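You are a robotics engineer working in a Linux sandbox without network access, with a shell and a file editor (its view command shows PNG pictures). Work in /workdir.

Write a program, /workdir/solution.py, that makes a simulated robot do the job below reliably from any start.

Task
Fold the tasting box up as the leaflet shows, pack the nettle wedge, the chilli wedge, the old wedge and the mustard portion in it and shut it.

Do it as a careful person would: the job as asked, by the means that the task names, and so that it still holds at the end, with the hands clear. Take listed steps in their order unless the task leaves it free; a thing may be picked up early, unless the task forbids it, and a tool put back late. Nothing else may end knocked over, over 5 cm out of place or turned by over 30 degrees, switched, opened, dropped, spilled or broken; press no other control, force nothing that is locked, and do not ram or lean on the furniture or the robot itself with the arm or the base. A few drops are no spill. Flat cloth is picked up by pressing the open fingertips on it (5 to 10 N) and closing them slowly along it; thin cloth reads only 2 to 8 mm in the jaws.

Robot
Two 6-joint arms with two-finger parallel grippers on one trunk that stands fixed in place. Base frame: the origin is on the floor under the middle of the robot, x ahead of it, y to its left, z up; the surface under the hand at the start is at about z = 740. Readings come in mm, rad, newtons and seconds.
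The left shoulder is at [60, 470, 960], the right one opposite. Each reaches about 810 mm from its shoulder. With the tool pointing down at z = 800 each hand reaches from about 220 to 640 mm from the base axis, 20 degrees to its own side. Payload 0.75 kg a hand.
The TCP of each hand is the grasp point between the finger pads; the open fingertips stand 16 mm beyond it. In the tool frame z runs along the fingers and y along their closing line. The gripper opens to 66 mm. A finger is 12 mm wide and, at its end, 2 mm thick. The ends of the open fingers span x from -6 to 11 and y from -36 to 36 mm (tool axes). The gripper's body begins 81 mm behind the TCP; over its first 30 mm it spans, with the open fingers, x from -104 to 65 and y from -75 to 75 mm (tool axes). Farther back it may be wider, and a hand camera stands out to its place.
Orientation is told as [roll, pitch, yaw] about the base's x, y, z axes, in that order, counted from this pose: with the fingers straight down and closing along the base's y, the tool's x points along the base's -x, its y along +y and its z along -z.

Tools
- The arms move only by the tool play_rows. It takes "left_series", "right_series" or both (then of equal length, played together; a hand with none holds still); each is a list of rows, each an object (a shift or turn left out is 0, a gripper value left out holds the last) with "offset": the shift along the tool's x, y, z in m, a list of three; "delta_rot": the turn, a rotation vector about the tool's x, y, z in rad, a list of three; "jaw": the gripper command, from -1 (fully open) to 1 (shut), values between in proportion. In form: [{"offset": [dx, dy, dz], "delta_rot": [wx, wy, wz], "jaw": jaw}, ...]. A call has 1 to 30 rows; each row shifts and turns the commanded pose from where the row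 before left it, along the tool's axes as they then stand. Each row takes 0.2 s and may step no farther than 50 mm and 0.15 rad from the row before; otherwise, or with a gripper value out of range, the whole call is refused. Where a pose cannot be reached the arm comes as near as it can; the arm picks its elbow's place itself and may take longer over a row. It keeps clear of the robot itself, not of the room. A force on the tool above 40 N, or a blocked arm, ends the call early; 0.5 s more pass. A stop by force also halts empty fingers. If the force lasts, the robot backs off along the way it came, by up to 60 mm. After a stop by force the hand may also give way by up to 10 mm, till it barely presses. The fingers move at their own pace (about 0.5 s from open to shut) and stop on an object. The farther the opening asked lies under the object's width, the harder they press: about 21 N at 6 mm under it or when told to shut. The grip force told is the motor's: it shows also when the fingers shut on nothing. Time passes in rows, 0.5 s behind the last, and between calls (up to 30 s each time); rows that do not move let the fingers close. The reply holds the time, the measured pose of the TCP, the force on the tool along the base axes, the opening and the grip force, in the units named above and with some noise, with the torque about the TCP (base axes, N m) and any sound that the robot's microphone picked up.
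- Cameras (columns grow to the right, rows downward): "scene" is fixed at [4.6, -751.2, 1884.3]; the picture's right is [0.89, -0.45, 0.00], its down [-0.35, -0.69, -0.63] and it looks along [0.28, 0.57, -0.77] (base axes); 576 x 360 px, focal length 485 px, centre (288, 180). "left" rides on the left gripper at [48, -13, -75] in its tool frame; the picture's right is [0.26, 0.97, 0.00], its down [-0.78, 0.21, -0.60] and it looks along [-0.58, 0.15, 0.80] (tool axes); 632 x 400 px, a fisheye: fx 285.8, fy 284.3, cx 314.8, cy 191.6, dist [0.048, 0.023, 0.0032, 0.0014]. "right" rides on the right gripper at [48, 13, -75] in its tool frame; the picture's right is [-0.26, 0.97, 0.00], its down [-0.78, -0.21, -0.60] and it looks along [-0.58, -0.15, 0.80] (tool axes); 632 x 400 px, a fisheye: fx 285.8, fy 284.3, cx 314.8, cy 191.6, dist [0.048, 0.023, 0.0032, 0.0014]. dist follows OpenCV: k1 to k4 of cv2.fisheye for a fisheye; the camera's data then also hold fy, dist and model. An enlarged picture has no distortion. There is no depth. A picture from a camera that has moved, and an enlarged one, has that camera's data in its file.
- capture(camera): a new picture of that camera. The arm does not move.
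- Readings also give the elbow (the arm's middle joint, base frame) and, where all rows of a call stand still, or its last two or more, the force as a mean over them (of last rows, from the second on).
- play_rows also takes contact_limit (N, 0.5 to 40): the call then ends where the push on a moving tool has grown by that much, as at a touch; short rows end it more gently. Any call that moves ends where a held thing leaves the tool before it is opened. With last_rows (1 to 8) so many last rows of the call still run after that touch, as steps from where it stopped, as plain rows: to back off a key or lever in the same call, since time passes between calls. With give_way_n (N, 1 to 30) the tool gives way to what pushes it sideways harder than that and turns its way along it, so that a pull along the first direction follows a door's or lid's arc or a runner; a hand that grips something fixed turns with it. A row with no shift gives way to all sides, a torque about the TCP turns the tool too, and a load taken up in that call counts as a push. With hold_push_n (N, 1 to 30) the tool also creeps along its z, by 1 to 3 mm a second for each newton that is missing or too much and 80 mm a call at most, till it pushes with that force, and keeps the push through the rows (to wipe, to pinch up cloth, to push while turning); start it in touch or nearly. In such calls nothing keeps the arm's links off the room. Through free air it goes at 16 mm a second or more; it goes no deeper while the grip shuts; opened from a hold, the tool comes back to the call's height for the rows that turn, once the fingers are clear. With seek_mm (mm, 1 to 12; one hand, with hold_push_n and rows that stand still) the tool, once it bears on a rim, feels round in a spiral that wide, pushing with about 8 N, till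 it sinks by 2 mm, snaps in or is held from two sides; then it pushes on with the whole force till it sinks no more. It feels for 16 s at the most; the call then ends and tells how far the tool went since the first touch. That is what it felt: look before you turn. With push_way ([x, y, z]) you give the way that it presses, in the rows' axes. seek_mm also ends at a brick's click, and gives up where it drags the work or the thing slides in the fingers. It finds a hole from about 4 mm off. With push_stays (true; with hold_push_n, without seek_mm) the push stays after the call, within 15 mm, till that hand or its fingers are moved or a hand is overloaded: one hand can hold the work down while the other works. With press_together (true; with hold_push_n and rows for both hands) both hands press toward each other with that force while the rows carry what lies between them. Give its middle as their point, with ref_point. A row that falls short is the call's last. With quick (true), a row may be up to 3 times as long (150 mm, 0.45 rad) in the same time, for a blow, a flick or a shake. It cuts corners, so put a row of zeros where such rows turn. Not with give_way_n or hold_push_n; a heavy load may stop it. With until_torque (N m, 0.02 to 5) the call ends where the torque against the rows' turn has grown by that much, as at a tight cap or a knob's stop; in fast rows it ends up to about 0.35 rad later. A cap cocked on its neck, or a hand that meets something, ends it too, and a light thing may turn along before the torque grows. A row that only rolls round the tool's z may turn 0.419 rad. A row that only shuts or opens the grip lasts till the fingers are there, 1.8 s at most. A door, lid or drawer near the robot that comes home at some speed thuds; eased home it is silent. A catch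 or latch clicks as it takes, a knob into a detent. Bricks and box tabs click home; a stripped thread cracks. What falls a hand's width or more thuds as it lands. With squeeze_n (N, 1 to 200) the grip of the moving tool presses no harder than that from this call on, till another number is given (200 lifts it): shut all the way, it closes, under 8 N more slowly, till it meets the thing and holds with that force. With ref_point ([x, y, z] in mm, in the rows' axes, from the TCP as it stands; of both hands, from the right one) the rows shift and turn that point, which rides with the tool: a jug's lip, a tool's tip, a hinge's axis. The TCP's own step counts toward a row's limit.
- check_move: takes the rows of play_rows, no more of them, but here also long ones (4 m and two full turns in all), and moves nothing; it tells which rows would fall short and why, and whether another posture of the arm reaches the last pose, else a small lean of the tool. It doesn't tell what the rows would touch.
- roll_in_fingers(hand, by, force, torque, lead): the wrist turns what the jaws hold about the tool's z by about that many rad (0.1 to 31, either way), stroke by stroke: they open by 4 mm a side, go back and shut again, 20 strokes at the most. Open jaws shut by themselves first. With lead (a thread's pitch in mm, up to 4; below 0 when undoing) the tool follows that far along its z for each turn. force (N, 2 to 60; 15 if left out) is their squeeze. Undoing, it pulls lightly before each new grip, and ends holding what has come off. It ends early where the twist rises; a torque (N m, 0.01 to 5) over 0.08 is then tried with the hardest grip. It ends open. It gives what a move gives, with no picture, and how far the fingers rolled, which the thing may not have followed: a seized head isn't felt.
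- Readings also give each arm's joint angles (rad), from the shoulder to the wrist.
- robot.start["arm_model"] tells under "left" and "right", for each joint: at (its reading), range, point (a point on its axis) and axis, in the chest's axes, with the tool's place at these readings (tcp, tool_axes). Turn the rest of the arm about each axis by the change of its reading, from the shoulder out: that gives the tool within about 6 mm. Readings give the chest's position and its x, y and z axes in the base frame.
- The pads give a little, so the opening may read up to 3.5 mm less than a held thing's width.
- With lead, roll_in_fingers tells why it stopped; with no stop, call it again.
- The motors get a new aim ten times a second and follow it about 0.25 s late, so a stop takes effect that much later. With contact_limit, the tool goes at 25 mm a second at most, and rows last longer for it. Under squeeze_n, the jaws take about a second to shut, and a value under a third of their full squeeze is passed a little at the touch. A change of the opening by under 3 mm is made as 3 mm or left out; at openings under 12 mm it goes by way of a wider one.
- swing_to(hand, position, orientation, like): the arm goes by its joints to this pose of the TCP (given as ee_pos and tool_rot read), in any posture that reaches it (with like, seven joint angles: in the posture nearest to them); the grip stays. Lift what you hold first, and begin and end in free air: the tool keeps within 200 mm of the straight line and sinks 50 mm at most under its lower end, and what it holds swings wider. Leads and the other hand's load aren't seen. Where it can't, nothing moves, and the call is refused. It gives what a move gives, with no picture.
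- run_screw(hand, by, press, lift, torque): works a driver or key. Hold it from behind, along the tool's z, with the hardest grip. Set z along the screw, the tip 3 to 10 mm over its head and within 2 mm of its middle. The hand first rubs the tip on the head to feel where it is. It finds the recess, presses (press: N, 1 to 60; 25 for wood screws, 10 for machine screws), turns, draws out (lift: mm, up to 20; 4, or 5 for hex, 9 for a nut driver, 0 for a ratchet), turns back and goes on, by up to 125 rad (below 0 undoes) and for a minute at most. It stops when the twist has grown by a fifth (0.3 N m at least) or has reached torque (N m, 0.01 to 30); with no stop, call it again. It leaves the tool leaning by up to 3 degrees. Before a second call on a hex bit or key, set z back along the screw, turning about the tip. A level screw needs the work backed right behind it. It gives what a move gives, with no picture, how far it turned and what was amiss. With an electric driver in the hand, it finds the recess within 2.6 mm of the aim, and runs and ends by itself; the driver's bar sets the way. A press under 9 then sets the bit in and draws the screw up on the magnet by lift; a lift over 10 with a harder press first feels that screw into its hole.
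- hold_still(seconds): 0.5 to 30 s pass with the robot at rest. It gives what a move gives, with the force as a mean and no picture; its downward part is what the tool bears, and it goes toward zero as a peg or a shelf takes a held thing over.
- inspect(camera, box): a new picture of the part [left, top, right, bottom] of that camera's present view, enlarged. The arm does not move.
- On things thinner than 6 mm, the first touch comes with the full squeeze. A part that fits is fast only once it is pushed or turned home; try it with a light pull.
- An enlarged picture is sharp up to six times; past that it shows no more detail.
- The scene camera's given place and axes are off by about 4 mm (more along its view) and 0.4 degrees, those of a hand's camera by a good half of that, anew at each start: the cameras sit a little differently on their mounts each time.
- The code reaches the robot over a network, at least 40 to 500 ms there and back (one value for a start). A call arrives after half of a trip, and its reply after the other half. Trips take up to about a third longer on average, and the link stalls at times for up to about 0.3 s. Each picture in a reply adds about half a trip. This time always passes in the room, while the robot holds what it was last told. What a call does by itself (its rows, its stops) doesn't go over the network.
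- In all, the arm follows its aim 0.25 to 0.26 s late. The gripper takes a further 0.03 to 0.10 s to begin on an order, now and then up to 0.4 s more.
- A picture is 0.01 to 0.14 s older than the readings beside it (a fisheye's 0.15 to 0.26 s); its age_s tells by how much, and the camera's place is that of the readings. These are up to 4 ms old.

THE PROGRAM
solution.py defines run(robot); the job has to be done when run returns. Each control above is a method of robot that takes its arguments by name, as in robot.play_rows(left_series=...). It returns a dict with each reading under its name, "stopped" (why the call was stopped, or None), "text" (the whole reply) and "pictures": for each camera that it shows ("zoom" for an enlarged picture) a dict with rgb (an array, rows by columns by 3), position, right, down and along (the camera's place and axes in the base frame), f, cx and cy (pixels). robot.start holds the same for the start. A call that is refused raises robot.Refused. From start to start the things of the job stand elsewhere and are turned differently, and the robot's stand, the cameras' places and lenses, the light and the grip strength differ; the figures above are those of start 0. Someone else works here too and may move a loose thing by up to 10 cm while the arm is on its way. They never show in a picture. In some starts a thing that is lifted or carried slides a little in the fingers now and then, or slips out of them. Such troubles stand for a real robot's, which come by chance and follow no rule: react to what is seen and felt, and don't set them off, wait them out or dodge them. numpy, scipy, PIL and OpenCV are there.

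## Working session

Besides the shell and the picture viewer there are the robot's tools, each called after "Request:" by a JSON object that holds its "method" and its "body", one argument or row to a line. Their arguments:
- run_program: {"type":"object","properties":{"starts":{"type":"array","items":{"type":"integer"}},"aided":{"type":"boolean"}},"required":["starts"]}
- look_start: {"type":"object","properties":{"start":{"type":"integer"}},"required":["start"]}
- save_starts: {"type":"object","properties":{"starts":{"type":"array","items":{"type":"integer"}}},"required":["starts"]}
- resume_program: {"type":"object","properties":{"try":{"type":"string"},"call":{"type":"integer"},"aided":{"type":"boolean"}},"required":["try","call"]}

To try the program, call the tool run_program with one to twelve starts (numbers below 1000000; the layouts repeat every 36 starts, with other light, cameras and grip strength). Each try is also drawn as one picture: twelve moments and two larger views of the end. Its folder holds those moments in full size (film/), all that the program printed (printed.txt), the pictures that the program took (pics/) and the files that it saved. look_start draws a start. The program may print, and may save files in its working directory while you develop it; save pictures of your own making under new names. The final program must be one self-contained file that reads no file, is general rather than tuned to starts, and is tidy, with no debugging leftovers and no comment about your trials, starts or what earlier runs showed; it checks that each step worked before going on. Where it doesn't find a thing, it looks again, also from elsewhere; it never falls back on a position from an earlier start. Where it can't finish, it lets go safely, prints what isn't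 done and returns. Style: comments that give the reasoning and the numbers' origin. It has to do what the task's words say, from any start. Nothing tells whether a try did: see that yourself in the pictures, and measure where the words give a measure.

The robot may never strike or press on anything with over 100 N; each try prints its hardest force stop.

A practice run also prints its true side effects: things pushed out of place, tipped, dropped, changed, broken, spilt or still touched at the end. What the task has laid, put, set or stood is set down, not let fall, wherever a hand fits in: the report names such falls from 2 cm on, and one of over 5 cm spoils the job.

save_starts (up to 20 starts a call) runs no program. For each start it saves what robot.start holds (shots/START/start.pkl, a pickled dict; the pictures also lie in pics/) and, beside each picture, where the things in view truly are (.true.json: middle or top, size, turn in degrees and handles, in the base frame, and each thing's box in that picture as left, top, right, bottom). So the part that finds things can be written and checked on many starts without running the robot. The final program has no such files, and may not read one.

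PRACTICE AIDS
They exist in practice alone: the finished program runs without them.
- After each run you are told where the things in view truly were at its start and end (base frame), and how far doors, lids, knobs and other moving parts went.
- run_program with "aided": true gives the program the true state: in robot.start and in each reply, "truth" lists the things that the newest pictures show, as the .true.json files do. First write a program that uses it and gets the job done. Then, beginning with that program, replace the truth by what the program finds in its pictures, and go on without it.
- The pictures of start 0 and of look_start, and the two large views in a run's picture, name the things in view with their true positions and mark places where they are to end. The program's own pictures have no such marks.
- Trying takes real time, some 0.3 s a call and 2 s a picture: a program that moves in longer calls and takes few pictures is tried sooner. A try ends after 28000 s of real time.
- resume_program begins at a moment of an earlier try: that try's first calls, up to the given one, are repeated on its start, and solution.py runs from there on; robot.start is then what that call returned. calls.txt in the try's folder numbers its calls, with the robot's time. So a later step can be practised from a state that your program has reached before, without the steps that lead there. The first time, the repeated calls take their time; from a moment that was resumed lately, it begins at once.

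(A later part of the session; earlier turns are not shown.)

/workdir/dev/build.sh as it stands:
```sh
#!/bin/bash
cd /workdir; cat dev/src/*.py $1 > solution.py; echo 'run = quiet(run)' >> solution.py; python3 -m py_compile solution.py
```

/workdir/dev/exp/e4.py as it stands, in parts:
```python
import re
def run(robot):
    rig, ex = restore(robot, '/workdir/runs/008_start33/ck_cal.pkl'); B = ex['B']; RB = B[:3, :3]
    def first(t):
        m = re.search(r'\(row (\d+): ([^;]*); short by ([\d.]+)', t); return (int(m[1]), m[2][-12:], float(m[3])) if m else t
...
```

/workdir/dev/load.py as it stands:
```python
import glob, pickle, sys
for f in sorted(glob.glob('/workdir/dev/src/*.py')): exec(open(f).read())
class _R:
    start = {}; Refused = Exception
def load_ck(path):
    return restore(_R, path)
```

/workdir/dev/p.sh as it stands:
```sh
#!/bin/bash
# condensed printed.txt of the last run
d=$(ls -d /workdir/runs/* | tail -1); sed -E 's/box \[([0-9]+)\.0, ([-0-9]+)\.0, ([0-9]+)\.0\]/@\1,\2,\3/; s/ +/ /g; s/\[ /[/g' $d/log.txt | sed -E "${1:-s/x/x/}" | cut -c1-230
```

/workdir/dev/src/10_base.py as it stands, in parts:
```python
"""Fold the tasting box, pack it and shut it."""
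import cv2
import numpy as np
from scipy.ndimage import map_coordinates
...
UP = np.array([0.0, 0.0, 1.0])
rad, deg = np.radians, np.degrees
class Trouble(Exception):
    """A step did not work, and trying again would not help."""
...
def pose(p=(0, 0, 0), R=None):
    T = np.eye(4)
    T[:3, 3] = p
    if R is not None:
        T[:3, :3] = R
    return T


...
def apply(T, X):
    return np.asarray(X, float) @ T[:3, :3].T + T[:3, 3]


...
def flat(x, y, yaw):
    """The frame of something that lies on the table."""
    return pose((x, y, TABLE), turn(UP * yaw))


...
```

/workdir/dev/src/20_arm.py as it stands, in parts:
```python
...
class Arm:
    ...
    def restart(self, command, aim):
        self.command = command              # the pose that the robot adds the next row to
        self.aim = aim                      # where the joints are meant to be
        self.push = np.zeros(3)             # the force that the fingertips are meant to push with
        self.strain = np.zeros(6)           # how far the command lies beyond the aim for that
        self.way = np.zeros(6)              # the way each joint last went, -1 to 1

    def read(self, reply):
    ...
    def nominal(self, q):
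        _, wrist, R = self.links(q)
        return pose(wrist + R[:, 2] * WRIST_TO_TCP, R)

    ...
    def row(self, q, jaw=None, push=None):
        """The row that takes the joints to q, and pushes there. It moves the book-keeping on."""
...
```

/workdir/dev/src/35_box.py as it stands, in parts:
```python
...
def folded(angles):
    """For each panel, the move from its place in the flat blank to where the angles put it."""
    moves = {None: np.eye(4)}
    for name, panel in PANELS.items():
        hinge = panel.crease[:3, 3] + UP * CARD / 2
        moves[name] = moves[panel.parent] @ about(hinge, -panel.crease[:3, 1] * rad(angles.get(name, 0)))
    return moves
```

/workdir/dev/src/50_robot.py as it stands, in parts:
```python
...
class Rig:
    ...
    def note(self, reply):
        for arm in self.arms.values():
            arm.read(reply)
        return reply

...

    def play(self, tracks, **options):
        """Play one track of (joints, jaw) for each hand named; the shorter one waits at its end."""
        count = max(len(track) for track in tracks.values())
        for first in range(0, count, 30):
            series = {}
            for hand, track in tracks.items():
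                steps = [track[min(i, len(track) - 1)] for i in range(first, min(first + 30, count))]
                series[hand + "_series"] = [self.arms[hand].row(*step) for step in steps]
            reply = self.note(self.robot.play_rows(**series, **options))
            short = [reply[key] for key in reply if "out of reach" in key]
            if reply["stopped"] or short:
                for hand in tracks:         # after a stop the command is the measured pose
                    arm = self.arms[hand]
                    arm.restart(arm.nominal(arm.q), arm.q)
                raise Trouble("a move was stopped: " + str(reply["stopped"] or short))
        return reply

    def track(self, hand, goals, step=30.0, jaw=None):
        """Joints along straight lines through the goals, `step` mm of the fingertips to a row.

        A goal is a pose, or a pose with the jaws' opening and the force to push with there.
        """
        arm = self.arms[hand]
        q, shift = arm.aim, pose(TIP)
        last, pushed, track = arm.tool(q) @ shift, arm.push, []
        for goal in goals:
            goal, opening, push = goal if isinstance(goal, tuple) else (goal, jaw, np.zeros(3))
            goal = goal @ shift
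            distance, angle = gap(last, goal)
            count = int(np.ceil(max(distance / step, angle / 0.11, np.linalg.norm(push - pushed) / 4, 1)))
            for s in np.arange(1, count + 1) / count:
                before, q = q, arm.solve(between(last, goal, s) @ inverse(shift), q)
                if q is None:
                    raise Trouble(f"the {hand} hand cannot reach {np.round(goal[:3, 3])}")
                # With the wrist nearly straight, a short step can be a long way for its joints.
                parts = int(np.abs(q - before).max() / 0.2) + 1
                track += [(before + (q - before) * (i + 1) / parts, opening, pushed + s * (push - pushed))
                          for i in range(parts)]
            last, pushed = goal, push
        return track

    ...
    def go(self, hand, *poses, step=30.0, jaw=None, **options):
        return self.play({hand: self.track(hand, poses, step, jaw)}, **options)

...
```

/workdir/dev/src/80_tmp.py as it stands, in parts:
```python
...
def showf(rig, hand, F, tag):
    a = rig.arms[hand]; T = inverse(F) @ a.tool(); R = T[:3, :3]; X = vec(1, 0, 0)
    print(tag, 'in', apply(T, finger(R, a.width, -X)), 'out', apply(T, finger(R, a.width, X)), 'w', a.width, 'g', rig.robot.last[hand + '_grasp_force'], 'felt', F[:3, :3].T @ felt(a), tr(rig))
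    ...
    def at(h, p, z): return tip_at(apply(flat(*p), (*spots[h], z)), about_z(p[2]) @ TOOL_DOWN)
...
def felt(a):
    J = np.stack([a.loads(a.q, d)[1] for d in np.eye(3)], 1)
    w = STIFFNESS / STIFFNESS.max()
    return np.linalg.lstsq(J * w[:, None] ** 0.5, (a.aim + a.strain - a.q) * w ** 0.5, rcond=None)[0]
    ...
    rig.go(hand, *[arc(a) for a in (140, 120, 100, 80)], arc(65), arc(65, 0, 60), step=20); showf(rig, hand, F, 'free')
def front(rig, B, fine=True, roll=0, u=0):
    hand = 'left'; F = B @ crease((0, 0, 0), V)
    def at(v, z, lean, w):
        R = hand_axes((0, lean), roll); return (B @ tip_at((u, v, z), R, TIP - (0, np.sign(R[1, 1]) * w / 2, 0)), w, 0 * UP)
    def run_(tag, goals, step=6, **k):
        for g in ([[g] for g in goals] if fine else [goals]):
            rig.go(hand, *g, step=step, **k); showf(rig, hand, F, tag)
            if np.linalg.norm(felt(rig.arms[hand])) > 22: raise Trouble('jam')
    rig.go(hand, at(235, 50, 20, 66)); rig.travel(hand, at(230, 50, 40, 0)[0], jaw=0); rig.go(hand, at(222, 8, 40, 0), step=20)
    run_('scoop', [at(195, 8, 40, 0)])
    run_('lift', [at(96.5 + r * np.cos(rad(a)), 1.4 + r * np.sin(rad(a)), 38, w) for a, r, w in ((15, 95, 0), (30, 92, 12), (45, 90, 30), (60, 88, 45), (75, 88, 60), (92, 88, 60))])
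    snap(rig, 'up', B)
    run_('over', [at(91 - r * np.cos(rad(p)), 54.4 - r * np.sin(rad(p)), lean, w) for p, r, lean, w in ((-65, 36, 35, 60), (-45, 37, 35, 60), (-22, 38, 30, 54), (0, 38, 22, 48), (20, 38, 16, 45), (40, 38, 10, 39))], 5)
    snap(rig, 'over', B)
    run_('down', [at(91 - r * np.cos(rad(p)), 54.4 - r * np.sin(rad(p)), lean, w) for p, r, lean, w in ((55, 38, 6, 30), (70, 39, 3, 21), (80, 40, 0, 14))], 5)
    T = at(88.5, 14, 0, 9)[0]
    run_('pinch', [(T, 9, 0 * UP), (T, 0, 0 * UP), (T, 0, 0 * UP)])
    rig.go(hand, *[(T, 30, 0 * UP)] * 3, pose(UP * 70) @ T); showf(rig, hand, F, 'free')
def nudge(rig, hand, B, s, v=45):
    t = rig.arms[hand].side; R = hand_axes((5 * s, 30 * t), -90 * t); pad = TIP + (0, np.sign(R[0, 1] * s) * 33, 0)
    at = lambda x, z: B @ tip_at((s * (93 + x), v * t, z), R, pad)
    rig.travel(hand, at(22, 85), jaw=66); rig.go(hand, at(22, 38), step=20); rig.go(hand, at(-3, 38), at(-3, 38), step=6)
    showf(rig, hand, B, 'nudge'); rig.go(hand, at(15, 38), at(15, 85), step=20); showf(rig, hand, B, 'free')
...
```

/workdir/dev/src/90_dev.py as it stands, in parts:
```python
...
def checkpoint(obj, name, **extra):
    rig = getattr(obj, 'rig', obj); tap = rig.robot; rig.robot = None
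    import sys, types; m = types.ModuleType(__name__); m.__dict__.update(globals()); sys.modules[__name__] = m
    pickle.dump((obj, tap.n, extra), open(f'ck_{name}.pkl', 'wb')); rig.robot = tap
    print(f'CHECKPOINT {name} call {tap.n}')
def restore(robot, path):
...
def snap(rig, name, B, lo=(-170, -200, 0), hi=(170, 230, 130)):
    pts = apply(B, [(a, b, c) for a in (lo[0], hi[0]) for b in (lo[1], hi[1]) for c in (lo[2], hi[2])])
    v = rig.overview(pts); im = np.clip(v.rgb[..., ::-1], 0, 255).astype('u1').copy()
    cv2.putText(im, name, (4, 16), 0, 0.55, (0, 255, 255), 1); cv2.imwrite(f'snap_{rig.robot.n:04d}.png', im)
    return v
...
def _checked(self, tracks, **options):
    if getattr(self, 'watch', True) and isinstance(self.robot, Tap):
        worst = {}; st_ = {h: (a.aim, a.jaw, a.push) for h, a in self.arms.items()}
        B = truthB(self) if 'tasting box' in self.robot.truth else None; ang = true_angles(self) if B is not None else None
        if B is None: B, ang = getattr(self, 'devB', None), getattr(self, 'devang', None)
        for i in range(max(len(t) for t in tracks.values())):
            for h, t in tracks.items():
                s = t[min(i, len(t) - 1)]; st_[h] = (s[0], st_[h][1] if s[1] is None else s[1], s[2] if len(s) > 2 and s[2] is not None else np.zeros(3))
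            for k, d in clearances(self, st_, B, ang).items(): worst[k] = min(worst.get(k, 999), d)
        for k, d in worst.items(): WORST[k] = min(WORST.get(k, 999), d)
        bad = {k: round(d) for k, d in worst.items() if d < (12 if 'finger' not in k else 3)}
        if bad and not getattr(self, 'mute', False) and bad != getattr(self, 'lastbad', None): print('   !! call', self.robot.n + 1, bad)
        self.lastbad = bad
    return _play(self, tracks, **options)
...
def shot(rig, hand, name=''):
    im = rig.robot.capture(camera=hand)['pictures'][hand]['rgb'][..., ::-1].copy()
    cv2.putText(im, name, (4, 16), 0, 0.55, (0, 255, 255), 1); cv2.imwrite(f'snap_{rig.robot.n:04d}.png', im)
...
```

```bash
cd /workdir; dev/p.sh 's/ [nf]BE=[0-9?]+//g; s/ -1 t0//; /^(free|a[0-9]|push)/s/ in \[[^]]*\]//'
```

```text
push out [112.3 0.5 0.7] w 66.0 g 1.2 felt [-8.1 -0.7 -4.3] @420,51,741 nS=91 fS=92 nFE=81 fFE=83 WT=1
a9 out [111.2 0.9 16.5] w 66.0 g 0.9 felt [-5.2 0.6 1.2] @420,51,741 nS=91 fS=92 nFE=81 fFE=83 FW=5 WT=4 IW=3
a18 out [106.4 1.2 33.8] w 66.0 g 1.6 felt [-4.5 0.6 0.4] @420,51,741 nS=91 fS=91 nFE=81 fFE=83 FW=10 WT=8 IW=7
a27 out [100. 0.8 48.6] w 66.0 g 1.5 felt [-3.7 1.4 1.6] @420,51,741 nS=90 fS=90 nFE=81 fFE=83 FW=16 WT=11 IW=10
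a36 out [89.4 1. 66.3] w 66.0 g 1.0 felt [-3.5 0.1 -2.7] @420,51,741 nS=88 fS=90 nFE=82 fFE=84 FW=27 WT=11 IW=10
a45 out [78.4 1.5 78.6] w 66.0 g 1.0 felt [-2.7 0.6 -2.1] @420,51,741 nS=88 fS=89 nFE=82 fFE=84 FW=36 WT=11 IW=10
free out [109.7 -0.2 52. ] w 65.5 g 0.0 felt [0.3 0.7 -0.2] @420,51,741 nS=88 fS=89 nFE=81 fFE=83 FW=12
CHECKPOINT edge call 318
scoop in [203.3 0.3 5.4] out [203.3 0.3 5.4] w 0.0 g 25.4 felt [-6. -2.8 -1.3] @420,51,741 nS=88 fS=89 nFE=81 fFE=83 FW=11
lift in [198.9 -0.9 22.8] out [198.9 -0.9 22.8] w 0.0 g 25.3 felt [-7.3 -2.9 -1.3] @420,51,741 nS=88 fS=89 nFE=81 fFE=83 FW=19 WT=2 IW=2
lift in [185.6 -2. 46.2] out [194.7 -1.9 39.1] w 11.5 g 0.0 felt [-6.8 -2.6 -3.1] @421,50,741 nS=88 fS=89 nFE=81 fFE=83 FW=28 WT=8 IW=7
lift in [167.1 -2.8 64.8] out [190.1 -2.6 46.8] w 29.2 g 0.0 felt [-4. -0.1 -1.6] @421,50,741 nS=87 fS=88 nFE=82 fFE=84 FW=38 WT=12 IW=11
lift in [144.7 -3.6 78.3] out [180.4 -3.5 50.7] w 45.1 g 0.0 felt [-2. 1.3 -0.7] @421,50,741 nS=85 fS=87 nFE=84 fFE=85 FW=53 WT=11 IW=10
lift in [123.4 -3.7 86.7] out [170.5 -3.2 49.8] w 59.8 g 0.1 felt [-1.6 1.3 -0.2] @421,50,741 nS=85 fS=87 nFE=87 fFE=88 FW=70 WT=7 IW=6
lift in [95.5 -2.2 89.3] out [142.7 -1.8 52.3] w 60.0 g 0.0 felt [-0.6 0.9 0.3] @421,50,741 nS=85 fS=87 nFE=90 fFE=90 FW=89 WT=6 IW=6
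over in [83.2 -4.1 86.3] out [132.1 -3.6 52.1] w 59.6 g 0.0 felt [-4.1 -0. -1.2] @421,50,741 nS=85 fS=87 nFE=91 fFE=90 FW=90 WT=16 IW=12
over in [73.2 -4.3 79.8] out [122.1 -4. 45.7] w 59.6 g 0.1 felt [-5.3 -0.7 -2. ] @421,50,741 nS=85 fS=87 nFE=92 fFE=91 FW=91 WT=36 IW=12
over in [61.5 -5.9 70.8] out [107.6 -5.3 43.9] w 53.4 g 0.0 felt [-3. 0.8 -2.6] @421,50,741 nS=86 fS=87 nFE=94 fFE=94 FW=91 WT=57 IW=12
over in [56.6 -5.6 58.6] out [101.1 -5.1 39.9] w 48.3 g 0.0 felt [-2.2 1. -3.4] @421,50,741 nS=87 fS=88 nFE=96 fFE=93 FW=91 WT=76 IW=12
over in [55.5 -5.2 46.6] out [98.9 -4.8 33.7] w 45.3 g 0.0 felt [0.2 2.2 -2.7] @421,50,741 nS=90 fS=89 nFE=93 fFE=93 FW=91 WT=91 IW=13
over in [60.4 -3.7 38.3] out [99. -3.4 30.7] w 39.3 g 0.7 felt [-0.6 0.8 -6.2] @421,50,741 nS=90 fS=90 nFE=92 fFE=92 FW=90 WT=98 IW=20
 call 337 play_rows [] stopped in row 2 (left hand): the held thing left the tool; the commanded pose is now the measured one
EXC Trouble('a move was stopped: stopped in row 2 (left hand): the held thing left the tool; the commanded pose is now the measured one') [('run', 967), ('front', 818), ('run_', 810), ('go', 601), ('_checked', 944), ('play', 555)]
```

```bash
cd /workdir/dev
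python3 - <<'EOF'
s=open('src/50_robot.py').read()
a=s.index("    def play("); b=s.index("    def track(")
s=s[:a]+'''    def play(self, tracks, carrying=False, **options):
        """Play one track of (joints, jaw, push) for each hand named; a shorter one waits at its end."""
        first, count = 0, max(len(track) for track in tracks.values())
        while first < count:
            rows = range(first, min(first + 30, count))
            series = {hand + "_series": [self.arms[hand].row(*track[min(i, len(track) - 1)]) for i in rows]
                      for hand, track in tracks.items()}
            reply = self.note(self.robot.play_rows(**series, **options))
            why = reply["stopped"] or "".join(str(reply[key]) for key in reply if "out of reach" in key)
            first = rows.stop
            if why:
                for hand in tracks:         # after a stop the command is the measured pose
                    arm = self.arms[hand]
                    arm.restart(arm.nominal(arm.q), arm.q)
                    arm.jaw = None
                # Card that gives way between the jaws is taken for a thing that has dropped out.
                if carrying or "left the tool" not in why:
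                    raise Trouble("a move was stopped: " + why)
                first = rows.start + int(re.search(r"row (\\d+)", why).group(1))
        return reply

'''+s[b:]
open('src/50_robot.py','w').write(s)
s=open('src/10_base.py').read().replace('import cv2\n','import re\n\nimport cv2\n'); open('src/10_base.py','w').write(s)
s=open('src/90_dev.py').read().replace("(a.aim, a.jaw, a.push) for h","(a.aim, a.width if a.jaw is None else a.jaw, a.push) for h"); open('src/90_dev.py','w').write(s)
s=open('src/80_tmp.py').read()
s=s.replace("def front(rig, B, fine=True, roll=0, u=0):","def front(rig, B, fine=True, roll=0, u=0, skip=False):")
s=s.replace("    snap(rig, 'over', B)\n","    print('holder', felt(rig.arms['right']))\n").replace("    snap(rig, 'up', B)\n","").replace("    T = at(88.5, 14, 0, 9)[0]\n","    T = at(88.5, 14, 0, 9)[0]; print('holder', felt(rig.arms['right']))\n")
s=s.replace("run_('scoop', [at(195, 8, 40, 0)])","run_('scoop', [at(200, 5, 40, 0)])").replace("((15, 95, 0), (30, 92, 12), (45, 90, 30)","((15, 100, 0), (30, 98, 12), (45, 93, 30)")
open('src/80_tmp.py','w').write(s)
EOF
cat > exp/e22.py <<'EOF'
def run(robot):
    rig, ex = restore(robot, '/workdir/runs/048_start33/ck_edge.pkl'); B = flat(421.5, 52.5, rad(-1)); rig.mute = True
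    front(rig, B)
    snap(rig, 'front', B); shot(rig, 'left')
    checkpoint(rig, 'front', B=B)
EOF
cd ..; python3 dev/dry.py dev/exp/e22.py 2>&1 | tail -8; dev/build.sh dev/exp/e22.py
```

```text
holder [  0.4   0.9 -22.6]
holder [  0.4   0.9 -22.6]
left [-43.  25.  81. -64.  39. -43.] [ -9.  42. 115.   3.  64.  43.]
```

Request:
{"method": "resume_program", "body": {
  "try": "048_start33",
  "call": 318,
  "aided": true
}}

```text
start 33: the program ran to its end; ended at 698 s after 25 calls; force stops 0; side effects: wj box is still touched; picture: runs/049_start33/film.png
truly, at the start (base frame, mm): tasting box middle [382.0, 36.0, 741.0], turned 179.0 degrees; nettle wedge middle [610.0, 443.0, 752.0], turned -72.0 degrees; tasting box inside top [381.0, 34.0, 743.0], turned 179.0 degrees; chilli wedge middle [277.0, 322.0, 752.0], turned -84.0 degrees; old wedge middle [648.0, -295.0, 752.0], turned 108.0 degrees; mustard portion middle [619.0, -426.0, 752.0], turned 146.0 degrees; tasting box wall top middle [385.0, 189.0, 741.0], turned to -0.0 degrees (shut 90.0, open 0.0); tasting box inner wall middle [386.0, 218.0, 741.0], turned to -0.0 degrees (shut 90.0, open 0.0); tasting box front wall middle [385.0, 159.0, 741.0], turned to -0.0 degrees (shut 90.0, open 0.0); tasting box right front ear middle [267.0, 161.0, 741.0], turned to -0.0 degrees (shut 90.0, open 0.0); tasting box left front ear middle [503.0, 156.0, 741.0], turned to -0.0 degrees (shut 90.0, open 0.0); tasting box right side middle [263.0, 39.0, 741.0], turned to 0.0 degrees (shut 90.0, open 0.0); tasting box left side middle [500.0, 33.0, 741.0], turned to 0.0 degrees (shut 90.0, open 0.0); tasting box right back ear middle [261.0, -84.0, 741.0], turned to 0.0 degrees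 (shut 90.0, open 0.0); tasting box back wall middle [378.0, -87.0, 741.0], turned to -0.0 degrees (shut 90.0, open 0.0); tasting box right lid wing middle [268.0, -206.0, 741.0], turned to 0.0 degrees (shut 90.0, open 0.0)
truly, at the end (base frame, mm): tasting box middle [420.0, 50.0, 741.0], turned 179.0 degrees; nettle wedge middle [610.0, 443.0, 752.0], turned -72.0 degrees; tasting box inside top [420.0, 49.0, 743.0], turned 179.0 degrees; chilli wedge middle [277.0, 322.0, 752.0], turned -84.0 degrees; old wedge middle [648.0, -295.0, 752.0], turned 108.0 degrees; mustard portion middle [619.0, -426.0, 752.0], turned 146.0 degrees; tasting box inner wall middle [422.0, 158.0, 806.0], turned to 32.7 degrees (shut 90.0, open 0.0); tasting box wall top middle [422.0, 179.0, 786.0], turned to 56.1 degrees (shut 90.0, open 0.0); tasting box front wall middle [422.0, 164.0, 762.0], turned to 51.7 degrees (shut 90.0, open 0.0); tasting box left back ear middle [481.0, -45.0, 768.0], turned to 87.6 degrees (shut 90.0, open 0.0); tasting box right back ear middle [356.0, -46.0, 768.0], turned to 81.3 degrees (shut 90.0, open 0.0); tasting box back wall middle [418.0, -73.0, 742.0], turned to 0.0 degrees (shut 90.0, open 0.0); tasting box left front ear middle [484.0, 144.0, 768.0], turned to 87.5 degrees (shut 90.0, open 0.0); tasting box right front ear middle [360.0, 146.0, 768.0], turned to 87.7 degrees (shut 90.0, open 0.0); tasting box right side middle [329.0, 52.0, 768.0], turned to 90.5 degrees (shut 90.0, open 0.0); tasting box left side middle [512.0, 49.0, 768.0], turned to 90.3 degrees (shut 90.0, open 0.0)
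truly, parts that move: tasting box wall top turns from 90 (shut) to 0 (open) degrees: -0 at the start, -0 to 98.3 on the way, 56.1 at the end; tasting box inner wall turns from 90 (shut) to 0 (open) degrees: -0 at the start, -0 to 61.6 on the way, 32.7 at the end; tasting box front wall turns from 90 (shut) to 0 (open) degrees: -0 at the start, -0 to 90.6 on the way, 51.7 at the end; tasting box right front ear turns from 90 (shut) to 0 (open) degrees: -0 at the start, -0 to 95.7 on the way, 87.7 at the end; tasting box left front ear turns from 90 (shut) to 0 (open) degrees: -0 at the start, -0 to 92.9 on the way, 87.5 at the end; tasting box right side turns from 90 (shut) to 0 (open) degrees: 0 at the start, 0 to 90.6 on the way, 90.5 at the end; tasting box left side turns from 90 (shut) to 0 (open) degrees: 0 at the start, 0 to 91.9 on the way, 90.3 at the end; tasting box right back ear turns from 90 (shut) to 0 (open) degrees: 0 at the start, 0 to 81.3 on the way, 81.3 at the end
free in [78.5  0.3 84.7] out [109.1   0.2  84.6] w 30.6 g 0.1 felt [-0.5 -0.1 -0.8] box [420.0, 50.0, 741.0] -1 t0 nS=90 fS=90 nFE=88 fFE=88 nBE=81 fBE=88 FW=52 WT=56 IW=33
CHECKPOINT front call 343
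```

```bash
cd /workdir; dev/p.sh 's/ [nf]BE=[0-9?]+//g; s/ -1 t0//; /^(free|a[0-9]|push)/s/ in \[[^]]*\]//' | tail -20
```

```text
lift in [168.7 -1.8 66.3] out [191.9 -1.6 48.2] w 29.4 g 0.0 felt [-3.7 -0.4 -1. ] @420,51,741 nS=86 fS=88 nFE=82 fFE=84 FW=40 WT=10 IW=9
lift in [145.5 -3.5 78.1] out [180.5 -3.1 50.8] w 44.4 g 0.1 felt [-2.7 0.5 -1.4] @420,51,741 nS=85 fS=87 nFE=84 fFE=86 FW=55 WT=9 IW=8
lift in [124.2 -2.6 87.1] out [171.7 -2.3 49.8] w 60.3 g 0.2 felt [-2.9 0.4 -1.4] @420,51,741 nS=85 fS=87 nFE=87 fFE=88 FW=70 WT=8 IW=6
lift in [96.4 -1.2 89.4] out [143.8 -1.1 52.2] w 60.3 g 0.1 felt [-2.2 -0.5 -1.1] @420,51,741 nS=85 fS=87 nFE=90 fFE=90 FW=89 WT=6 IW=6
over in [83.4 -4.6 86.8] out [132.5 -3.8 52.4] w 60.0 g 0.0 felt [-4.7 -0.5 -2. ] @420,51,741 nS=85 fS=87 nFE=91 fFE=90 FW=90 WT=17 IW=12
over in [73.3 -4.5 79.5] out [122.5 -4.1 45.5] w 59.8 g 0.1 felt [-5.3 -0.6 -1.8] @420,51,741 nS=85 fS=87 nFE=92 fFE=91 FW=91 WT=37 IW=12
over in [61.9 -5.5 71. ] out [108.2 -4.9 44. ] w 53.6 g 0.0 felt [-4. -0.1 -3.5] @420,51,741 nS=86 fS=87 nFE=94 fFE=93 FW=91 WT=57 IW=12
over in [57. -5.2 57.9] out [100.9 -4.6 39.7] w 47.6 g 0.0 felt [-2.1 1. -3. ] @420,51,741 nS=87 fS=88 nFE=96 fFE=93 FW=91 WT=76 IW=12
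over in [56.9 -5. 46.3] out [99.5 -4.8 33.8] w 44.4 g 0.1 felt [-0.8 1.6 -3.3] @420,51,741 nS=90 fS=90 nFE=94 fFE=92 FW=91 WT=92 IW=12
over in [61.8 -4.3 38. ] out [99.6 -4. 30.6] w 38.6 g 0.5 felt [-1.2 0.6 -6.3] @420,51,741 nS=90 fS=90 nFE=93 fFE=92 FW=90 WT=98 IW=21
holder [0.4 1.2 -22.7]
down in [69.2 -4.7 32.5] out [99.6 -4.4 28.9] w 30.6 g 3.0 felt [-2.2 -0.3 -8.5] @420,51,741 nS=90 fS=90 nFE=92 fFE=91 FW=90 WT=98 IW=38
down in [78. -4. 25.8] out [99.6 -3.8 24.4] w 21.6 g 3.6 felt [-1.7 0.5 -7.2] @420,50,741 nS=90 fS=90 nFE=91 fFE=91 FW=90 WT=98 IW=59
down in [79.3 -3.5 25. ] out [99.1 -3.3 24.6] w 19.8 g 32.1 felt [-0.8 0.5 -8.4] @420,50,741 nS=90 fS=90 nFE=90 fFE=90 FW=90 WT=98 IW=60
holder [0.4 1.2 -22.7]
pinch in [79.5 -3.1 25. ] out [99.3 -2.9 24.6] w 19.8 g 31.8 felt [-0.1 0.6 -8.9] @420,50,741 nS=90 fS=90 nFE=90 fFE=90 FW=90 WT=97 IW=61
pinch in [79.7 -2.9 25. ] out [99.3 -2.7 24.6] w 19.6 g 31.5 felt [-0.2 0.6 -9. ] @420,50,741 nS=90 fS=90 nFE=90 fFE=90 FW=90 WT=97 IW=61
pinch in [79.8 -2.9 25. ] out [99.4 -2.7 24.6] w 19.6 g 31.2 felt [-0.3 0.5 -9. ] @420,50,741 nS=90 fS=90 nFE=90 fFE=90 FW=90 WT=97 IW=62
free out [109.1 0.2 84.6] w 30.6 g 0.1 felt [-0.5 -0.1 -0.8] @420,50,741 nS=90 fS=90 nFE=88 fFE=88 FW=52 WT=56 IW=33
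CHECKPOINT front call 343
```

```bash
cd /workdir/dev; python3 - <<'EOF'
s=open('src/80_tmp.py').read()
a=s.index("    run_('lift', "); b=s.index("def nudge(")
s=s[:a]+'''    def on(fw, wt, iw, r, lean, w):
        M = folded({'front': fw, 'top': wt, 'inner': iw})['inner']; p = apply(M, (0, 156.4 + r, -1)); return at(p[1], p[2], lean, w)
    run_('lift', [on(fw, 8, 7, r, 38, w) for fw, r, w in ((10, 45, 0), (25, 43, 12), (40, 43, 30), (55, 43, 45), (72, 43, 60), (90, 43, 62))])
    run_('over', [on(91, wt, iw, 45, lean, w) for wt, iw, lean, w in ((20, 12, 38, 62), (40, 12, 36, 65), (60, 12, 30, 65), (80, 12, 18, 62), (96, 14, 10, 56), (98, 30, 4, 46), (98, 45, 0, 37))], 5)
    run_('down', [on(91, wt, iw, 46, lean, w) for wt, iw, lean, w in ((98, 58, -2, 28), (92, 72, -3, 22), (86, 85, -3, 16))], 5)
    T = at(88.5, 8, -2, 9)[0]; print('holder', felt(rig.arms['right']))
    run_('pinch', [(T, 9, 0 * UP), (T, 0, 0 * UP), (T, 0, 0 * UP)]); shot(rig, hand)
    rig.go(hand, *[(T, 30, 0 * UP)] * 3, pose(UP * 70) @ T); showf(rig, hand, F, 'free')
'''+s[b:]
open('src/80_tmp.py','w').write(s)
EOF
cd ..; python3 dev/dry.py dev/exp/e22.py 2>&1 | tail -8; dev/build.sh dev/exp/e22.py
```

```text
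holder [  0.4   0.9 -22.6]
left [-45.  25.  79. -64.  39. -46.] [ -9.  45. 115.   5.  65.  43.]
```

Request:
{"method": "resume_program", "body": {
  "try": "048_start33",
  "call": 318,
  "aided": true
}}

```text
start 33: the program ran to its end; ended at 704 s after 28 calls; force stops 0; side effects: none; picture: runs/050_start33/film.png
truly, at the start (base frame, mm): tasting box middle [382.0, 36.0, 741.0], turned 179.0 degrees; nettle wedge middle [610.0, 443.0, 752.0], turned -72.0 degrees; tasting box inside top [381.0, 34.0, 743.0], turned 179.0 degrees; chilli wedge middle [277.0, 322.0, 752.0], turned -84.0 degrees; old wedge middle [648.0, -295.0, 752.0], turned 108.0 degrees; mustard portion middle [619.0, -426.0, 752.0], turned 146.0 degrees; tasting box wall top middle [385.0, 189.0, 741.0], turned to -0.0 degrees (shut 90.0, open 0.0); tasting box inner wall middle [386.0, 218.0, 741.0], turned to -0.0 degrees (shut 90.0, open 0.0); tasting box front wall middle [385.0, 159.0, 741.0], turned to -0.0 degrees (shut 90.0, open 0.0); tasting box right front ear middle [267.0, 161.0, 741.0], turned to -0.0 degrees (shut 90.0, open 0.0); tasting box left front ear middle [503.0, 156.0, 741.0], turned to -0.0 degrees (shut 90.0, open 0.0); tasting box right side middle [263.0, 39.0, 741.0], turned to 0.0 degrees (shut 90.0, open 0.0); tasting box left side middle [500.0, 33.0, 741.0], turned to 0.0 degrees (shut 90.0, open 0.0); tasting box right back ear middle [261.0, -84.0, 741.0], turned to 0.0 degrees (shut 90.0, open 0.0); tasting box back wall middle [378.0, -87.0, 741.0], turned to -0.0 degrees (shut 90.0, open 0.0); tasting box right lid wing middle [268.0, -206.0, 741.0], turned to 0.0 degrees (shut 90.0, open 0.0)
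truly, at the end (base frame, mm): tasting box middle [420.0, 55.0, 742.0], turned 179.0 degrees; nettle wedge middle [610.0, 443.0, 752.0], turned -72.0 degrees; tasting box inside top [420.0, 53.0, 743.0], turned 179.0 degrees; chilli wedge middle [277.0, 322.0, 752.0], turned -84.0 degrees; old wedge middle [648.0, -295.0, 752.0], turned 108.0 degrees; mustard portion middle [619.0, -426.0, 752.0], turned 146.0 degrees; tasting box inner wall middle [423.0, 160.0, 804.0], turned to 37.8 degrees (shut 90.0, open 0.0); tasting box wall top middle [423.0, 183.0, 787.0], turned to 56.2 degrees (shut 90.0, open 0.0); tasting box left back ear middle [481.0, -41.0, 768.0], turned to 87.3 degrees (shut 90.0, open 0.0); tasting box back wall middle [418.0, -69.0, 742.0], turned to -0.1 degrees (shut 90.0, open 0.0); tasting box right back ear middle [356.0, -42.0, 768.0], turned to 81.0 degrees (shut 90.0, open 0.0); tasting box front wall middle [423.0, 168.0, 762.0], turned to 51.8 degrees (shut 90.0, open 0.0); tasting box left front ear middle [484.0, 148.0, 768.0], turned to 87.4 degrees (shut 90.0, open 0.0); tasting box left side middle [512.0, 53.0, 768.0], turned to 90.0 degrees (shut 90.0, open 0.0); tasting box right side middle [329.0, 56.0, 768.0], turned to 90.3 degrees (shut 90.0, open 0.0); tasting box right front ear middle [360.0, 150.0, 768.0], turned to 87.6 degrees (shut 90.0, open 0.0)
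truly, parts that move: tasting box wall top turns from 90 (shut) to 0 (open) degrees: -0 at the start, -0 to 98.1 on the way, 56.2 at the end; tasting box inner wall turns from 90 (shut) to 0 (open) degrees: -0 at the start, -0 to 69.9 on the way, 37.8 at the end; tasting box front wall turns from 90 (shut) to 0 (open) degrees: -0 at the start, -0 to 90.5 on the way, 51.8 at the end; tasting box right front ear turns from 90 (shut) to 0 (open) degrees: -0 at the start, -0 to 95.1 on the way, 87.6 at the end; tasting box left front ear turns from 90 (shut) to 0 (open) degrees: -0 at the start, -0 to 90.2 on the way, 87.4 at the end; tasting box right side turns from 90 (shut) to 0 (open) degrees: 0 at the start, 0 to 90.3 on the way, 90.3 at the end; tasting box left side turns from 90 (shut) to 0 (open) degrees: 0 at the start, 0 to 90 on the way, 90 at the end; tasting box right back ear turns from 90 (shut) to 0 (open) degrees: 0 at the start, 0 to 81.3 on the way, 81 at the end
CHECKPOINT front call 346
```

```bash
cd /workdir; dev/p.sh 's/ [nf]BE=[0-9?]+//g; s/ -1 t0//; /^(free|a[0-9]|push)/s/ in \[[^]]*\]//' | tail -24
```

```text
lift in [187.8 0.3 50.7] out [197.1 0.4 43.5] w 11.7 g 0.1 felt [-0.9 0.5 2.5] @420,51,741 nS=88 fS=89 nFE=81 fFE=83 FW=31 WT=5 IW=4
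lift in [171.5 0.1 71.7] out [195. 0.2 53.5] w 29.7 g 0.0 felt [-0.9 0.6 2.6] @420,51,741 nS=86 fS=88 nFE=82 fFE=84 FW=40 WT=9 IW=8
lift in [149.8 -0.4 87.5] out [184.8 -0.3 60.3] w 44.4 g 0.1 felt [-0.3 1. 3.1] @420,51,741 nS=85 fS=87 nFE=84 fFE=86 FW=54 WT=9 IW=8
lift in [122.6 -0.8 100.3] out [169.9 -0.6 63.4] w 60.0 g 0.0 felt [-2.3 -0.4 -0.1] @420,51,741 nS=85 fS=87 nFE=87 fFE=88 FW=72 WT=8 IW=7
lift in [89.1 -2.1 104.1] out [138.8 -1.9 65.3] w 63.0 g 0.1 felt [-1.9 -0.2 -1.1] @420,51,741 nS=85 fS=87 nFE=90 fFE=90 FW=90 WT=8 IW=7
over in [76.4 -3.6 100.2] out [126. -2.9 61.6] w 62.8 g 0.0 felt [-4.3 -0.9 -2.2] @420,51,741 nS=85 fS=87 nFE=91 fFE=90 FW=90 WT=16 IW=13
over in [62. -3.6 89.9] out [112.8 -3.1 52.7] w 63.0 g 0.1 felt [-3.6 -0.7 -3.1] @420,51,741 nS=85 fS=87 nFE=92 fFE=90 FW=90 WT=36 IW=13
over in [51.5 -3.6 74.7] out [105.7 -3.1 42.9] w 62.8 g 0.1 felt [-1.9 0.4 -1.9] @420,51,741 nS=86 fS=88 nFE=94 fFE=90 FW=90 WT=56 IW=13
over in [45.8 -3.3 59.4] out [105.6 -2.9 39.5] w 63.0 g 0.1 felt [-2. 0.1 -3.5] @420,51,741 nS=87 fS=88 nFE=95 fFE=90 FW=90 WT=74 IW=13
over in [45.9 -3.1 44.5] out [100.8 -2.4 34.2] w 55.9 g 0.1 felt [-0.1 1.2 -3. ] @420,51,741 nS=90 fS=89 nFE=94 fFE=90 FW=90 WT=92 IW=12
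over in [53.9 -3.8 33.4] out [99.9 -3.5 29.9] w 46.2 g 1.8 felt [-2.3 -0.4 -6.3] @420,51,741 nS=90 fS=90 nFE=92 fFE=90 FW=90 WT=98 IW=22
 call 335 play_rows [] stopped in row 2 (left hand): the held thing left the tool; the commanded pose is now the measured one
over in [63.7 -4.1 25.6] out [99.8 -3.7 25.4] w 36.1 g 3.2 felt [0. 0. 0.] @420,51,741 nS=90 fS=90 nFE=90 fFE=90 FW=90 WT=98 IW=38
 call 336 play_rows [] stopped in row 3 (left hand): the held thing left the tool; the commanded pose is now the measured one
down in [65.1 -5.8 25.3] out [93.2 -5.6 25.8] w 28.1 g 3.4 felt [0. 0. 0.] @422,44,741 -2 t0 nS=90 fS=90 nFE=90 fFE=90 FW=90 WT=98 IW=49
 call 337 play_rows [] stopped in row 2 (left hand): the held thing left the tool; the commanded pose is now the measured one
down in [70.2 -5.3 25.1] out [90.9 -5.1 25.7] w 20.7 g 8.6 felt [0.4 1.5 -11.2] @422,42,741 nS=90 fS=90 nFE=90 fFE=90 FW=90 WT=97 IW=61
down in [70.9 -4.7 25.2] out [90.9 -4.7 25.7] w 20.0 g 19.0 felt [1.4 1.8 -11.4] @422,42,742 nS=90 fS=90 nFE=90 fFE=90 FW=90 WT=96 IW=62
holder [1.3 2.9 -24.2]
pinch in [74. -3.8 25.7] out [92.4 -3.7 25.8] w 18.4 g 28.3 felt [1.6 1. -13.5] @422,43,741 nS=90 fS=90 nFE=90 fFE=90 FW=89 WT=93 IW=69
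pinch in [74.1 -3.8 25.7] out [92.5 -3.7 25.8] w 18.4 g 28.0 felt [1.5 0.9 -13.6] @422,43,741 nS=90 fS=90 nFE=90 fFE=90 FW=89 WT=92 IW=69
pinch in [74.2 -3.7 25.7] out [92.6 -3.6 25.8] w 18.4 g 28.0 felt [1.4 0.8 -13.7] @422,43,741 nS=90 fS=90 nFE=90 fFE=90 FW=89 WT=92 IW=70
free out [105.3 -4.3 88.3] w 27.8 g 0.0 felt [0.6 2.3 -7. ] @420,55,742 nS=90 fS=90 nFE=88 fFE=90? FW=52 WT=56 IW=38
CHECKPOINT front call 346
```

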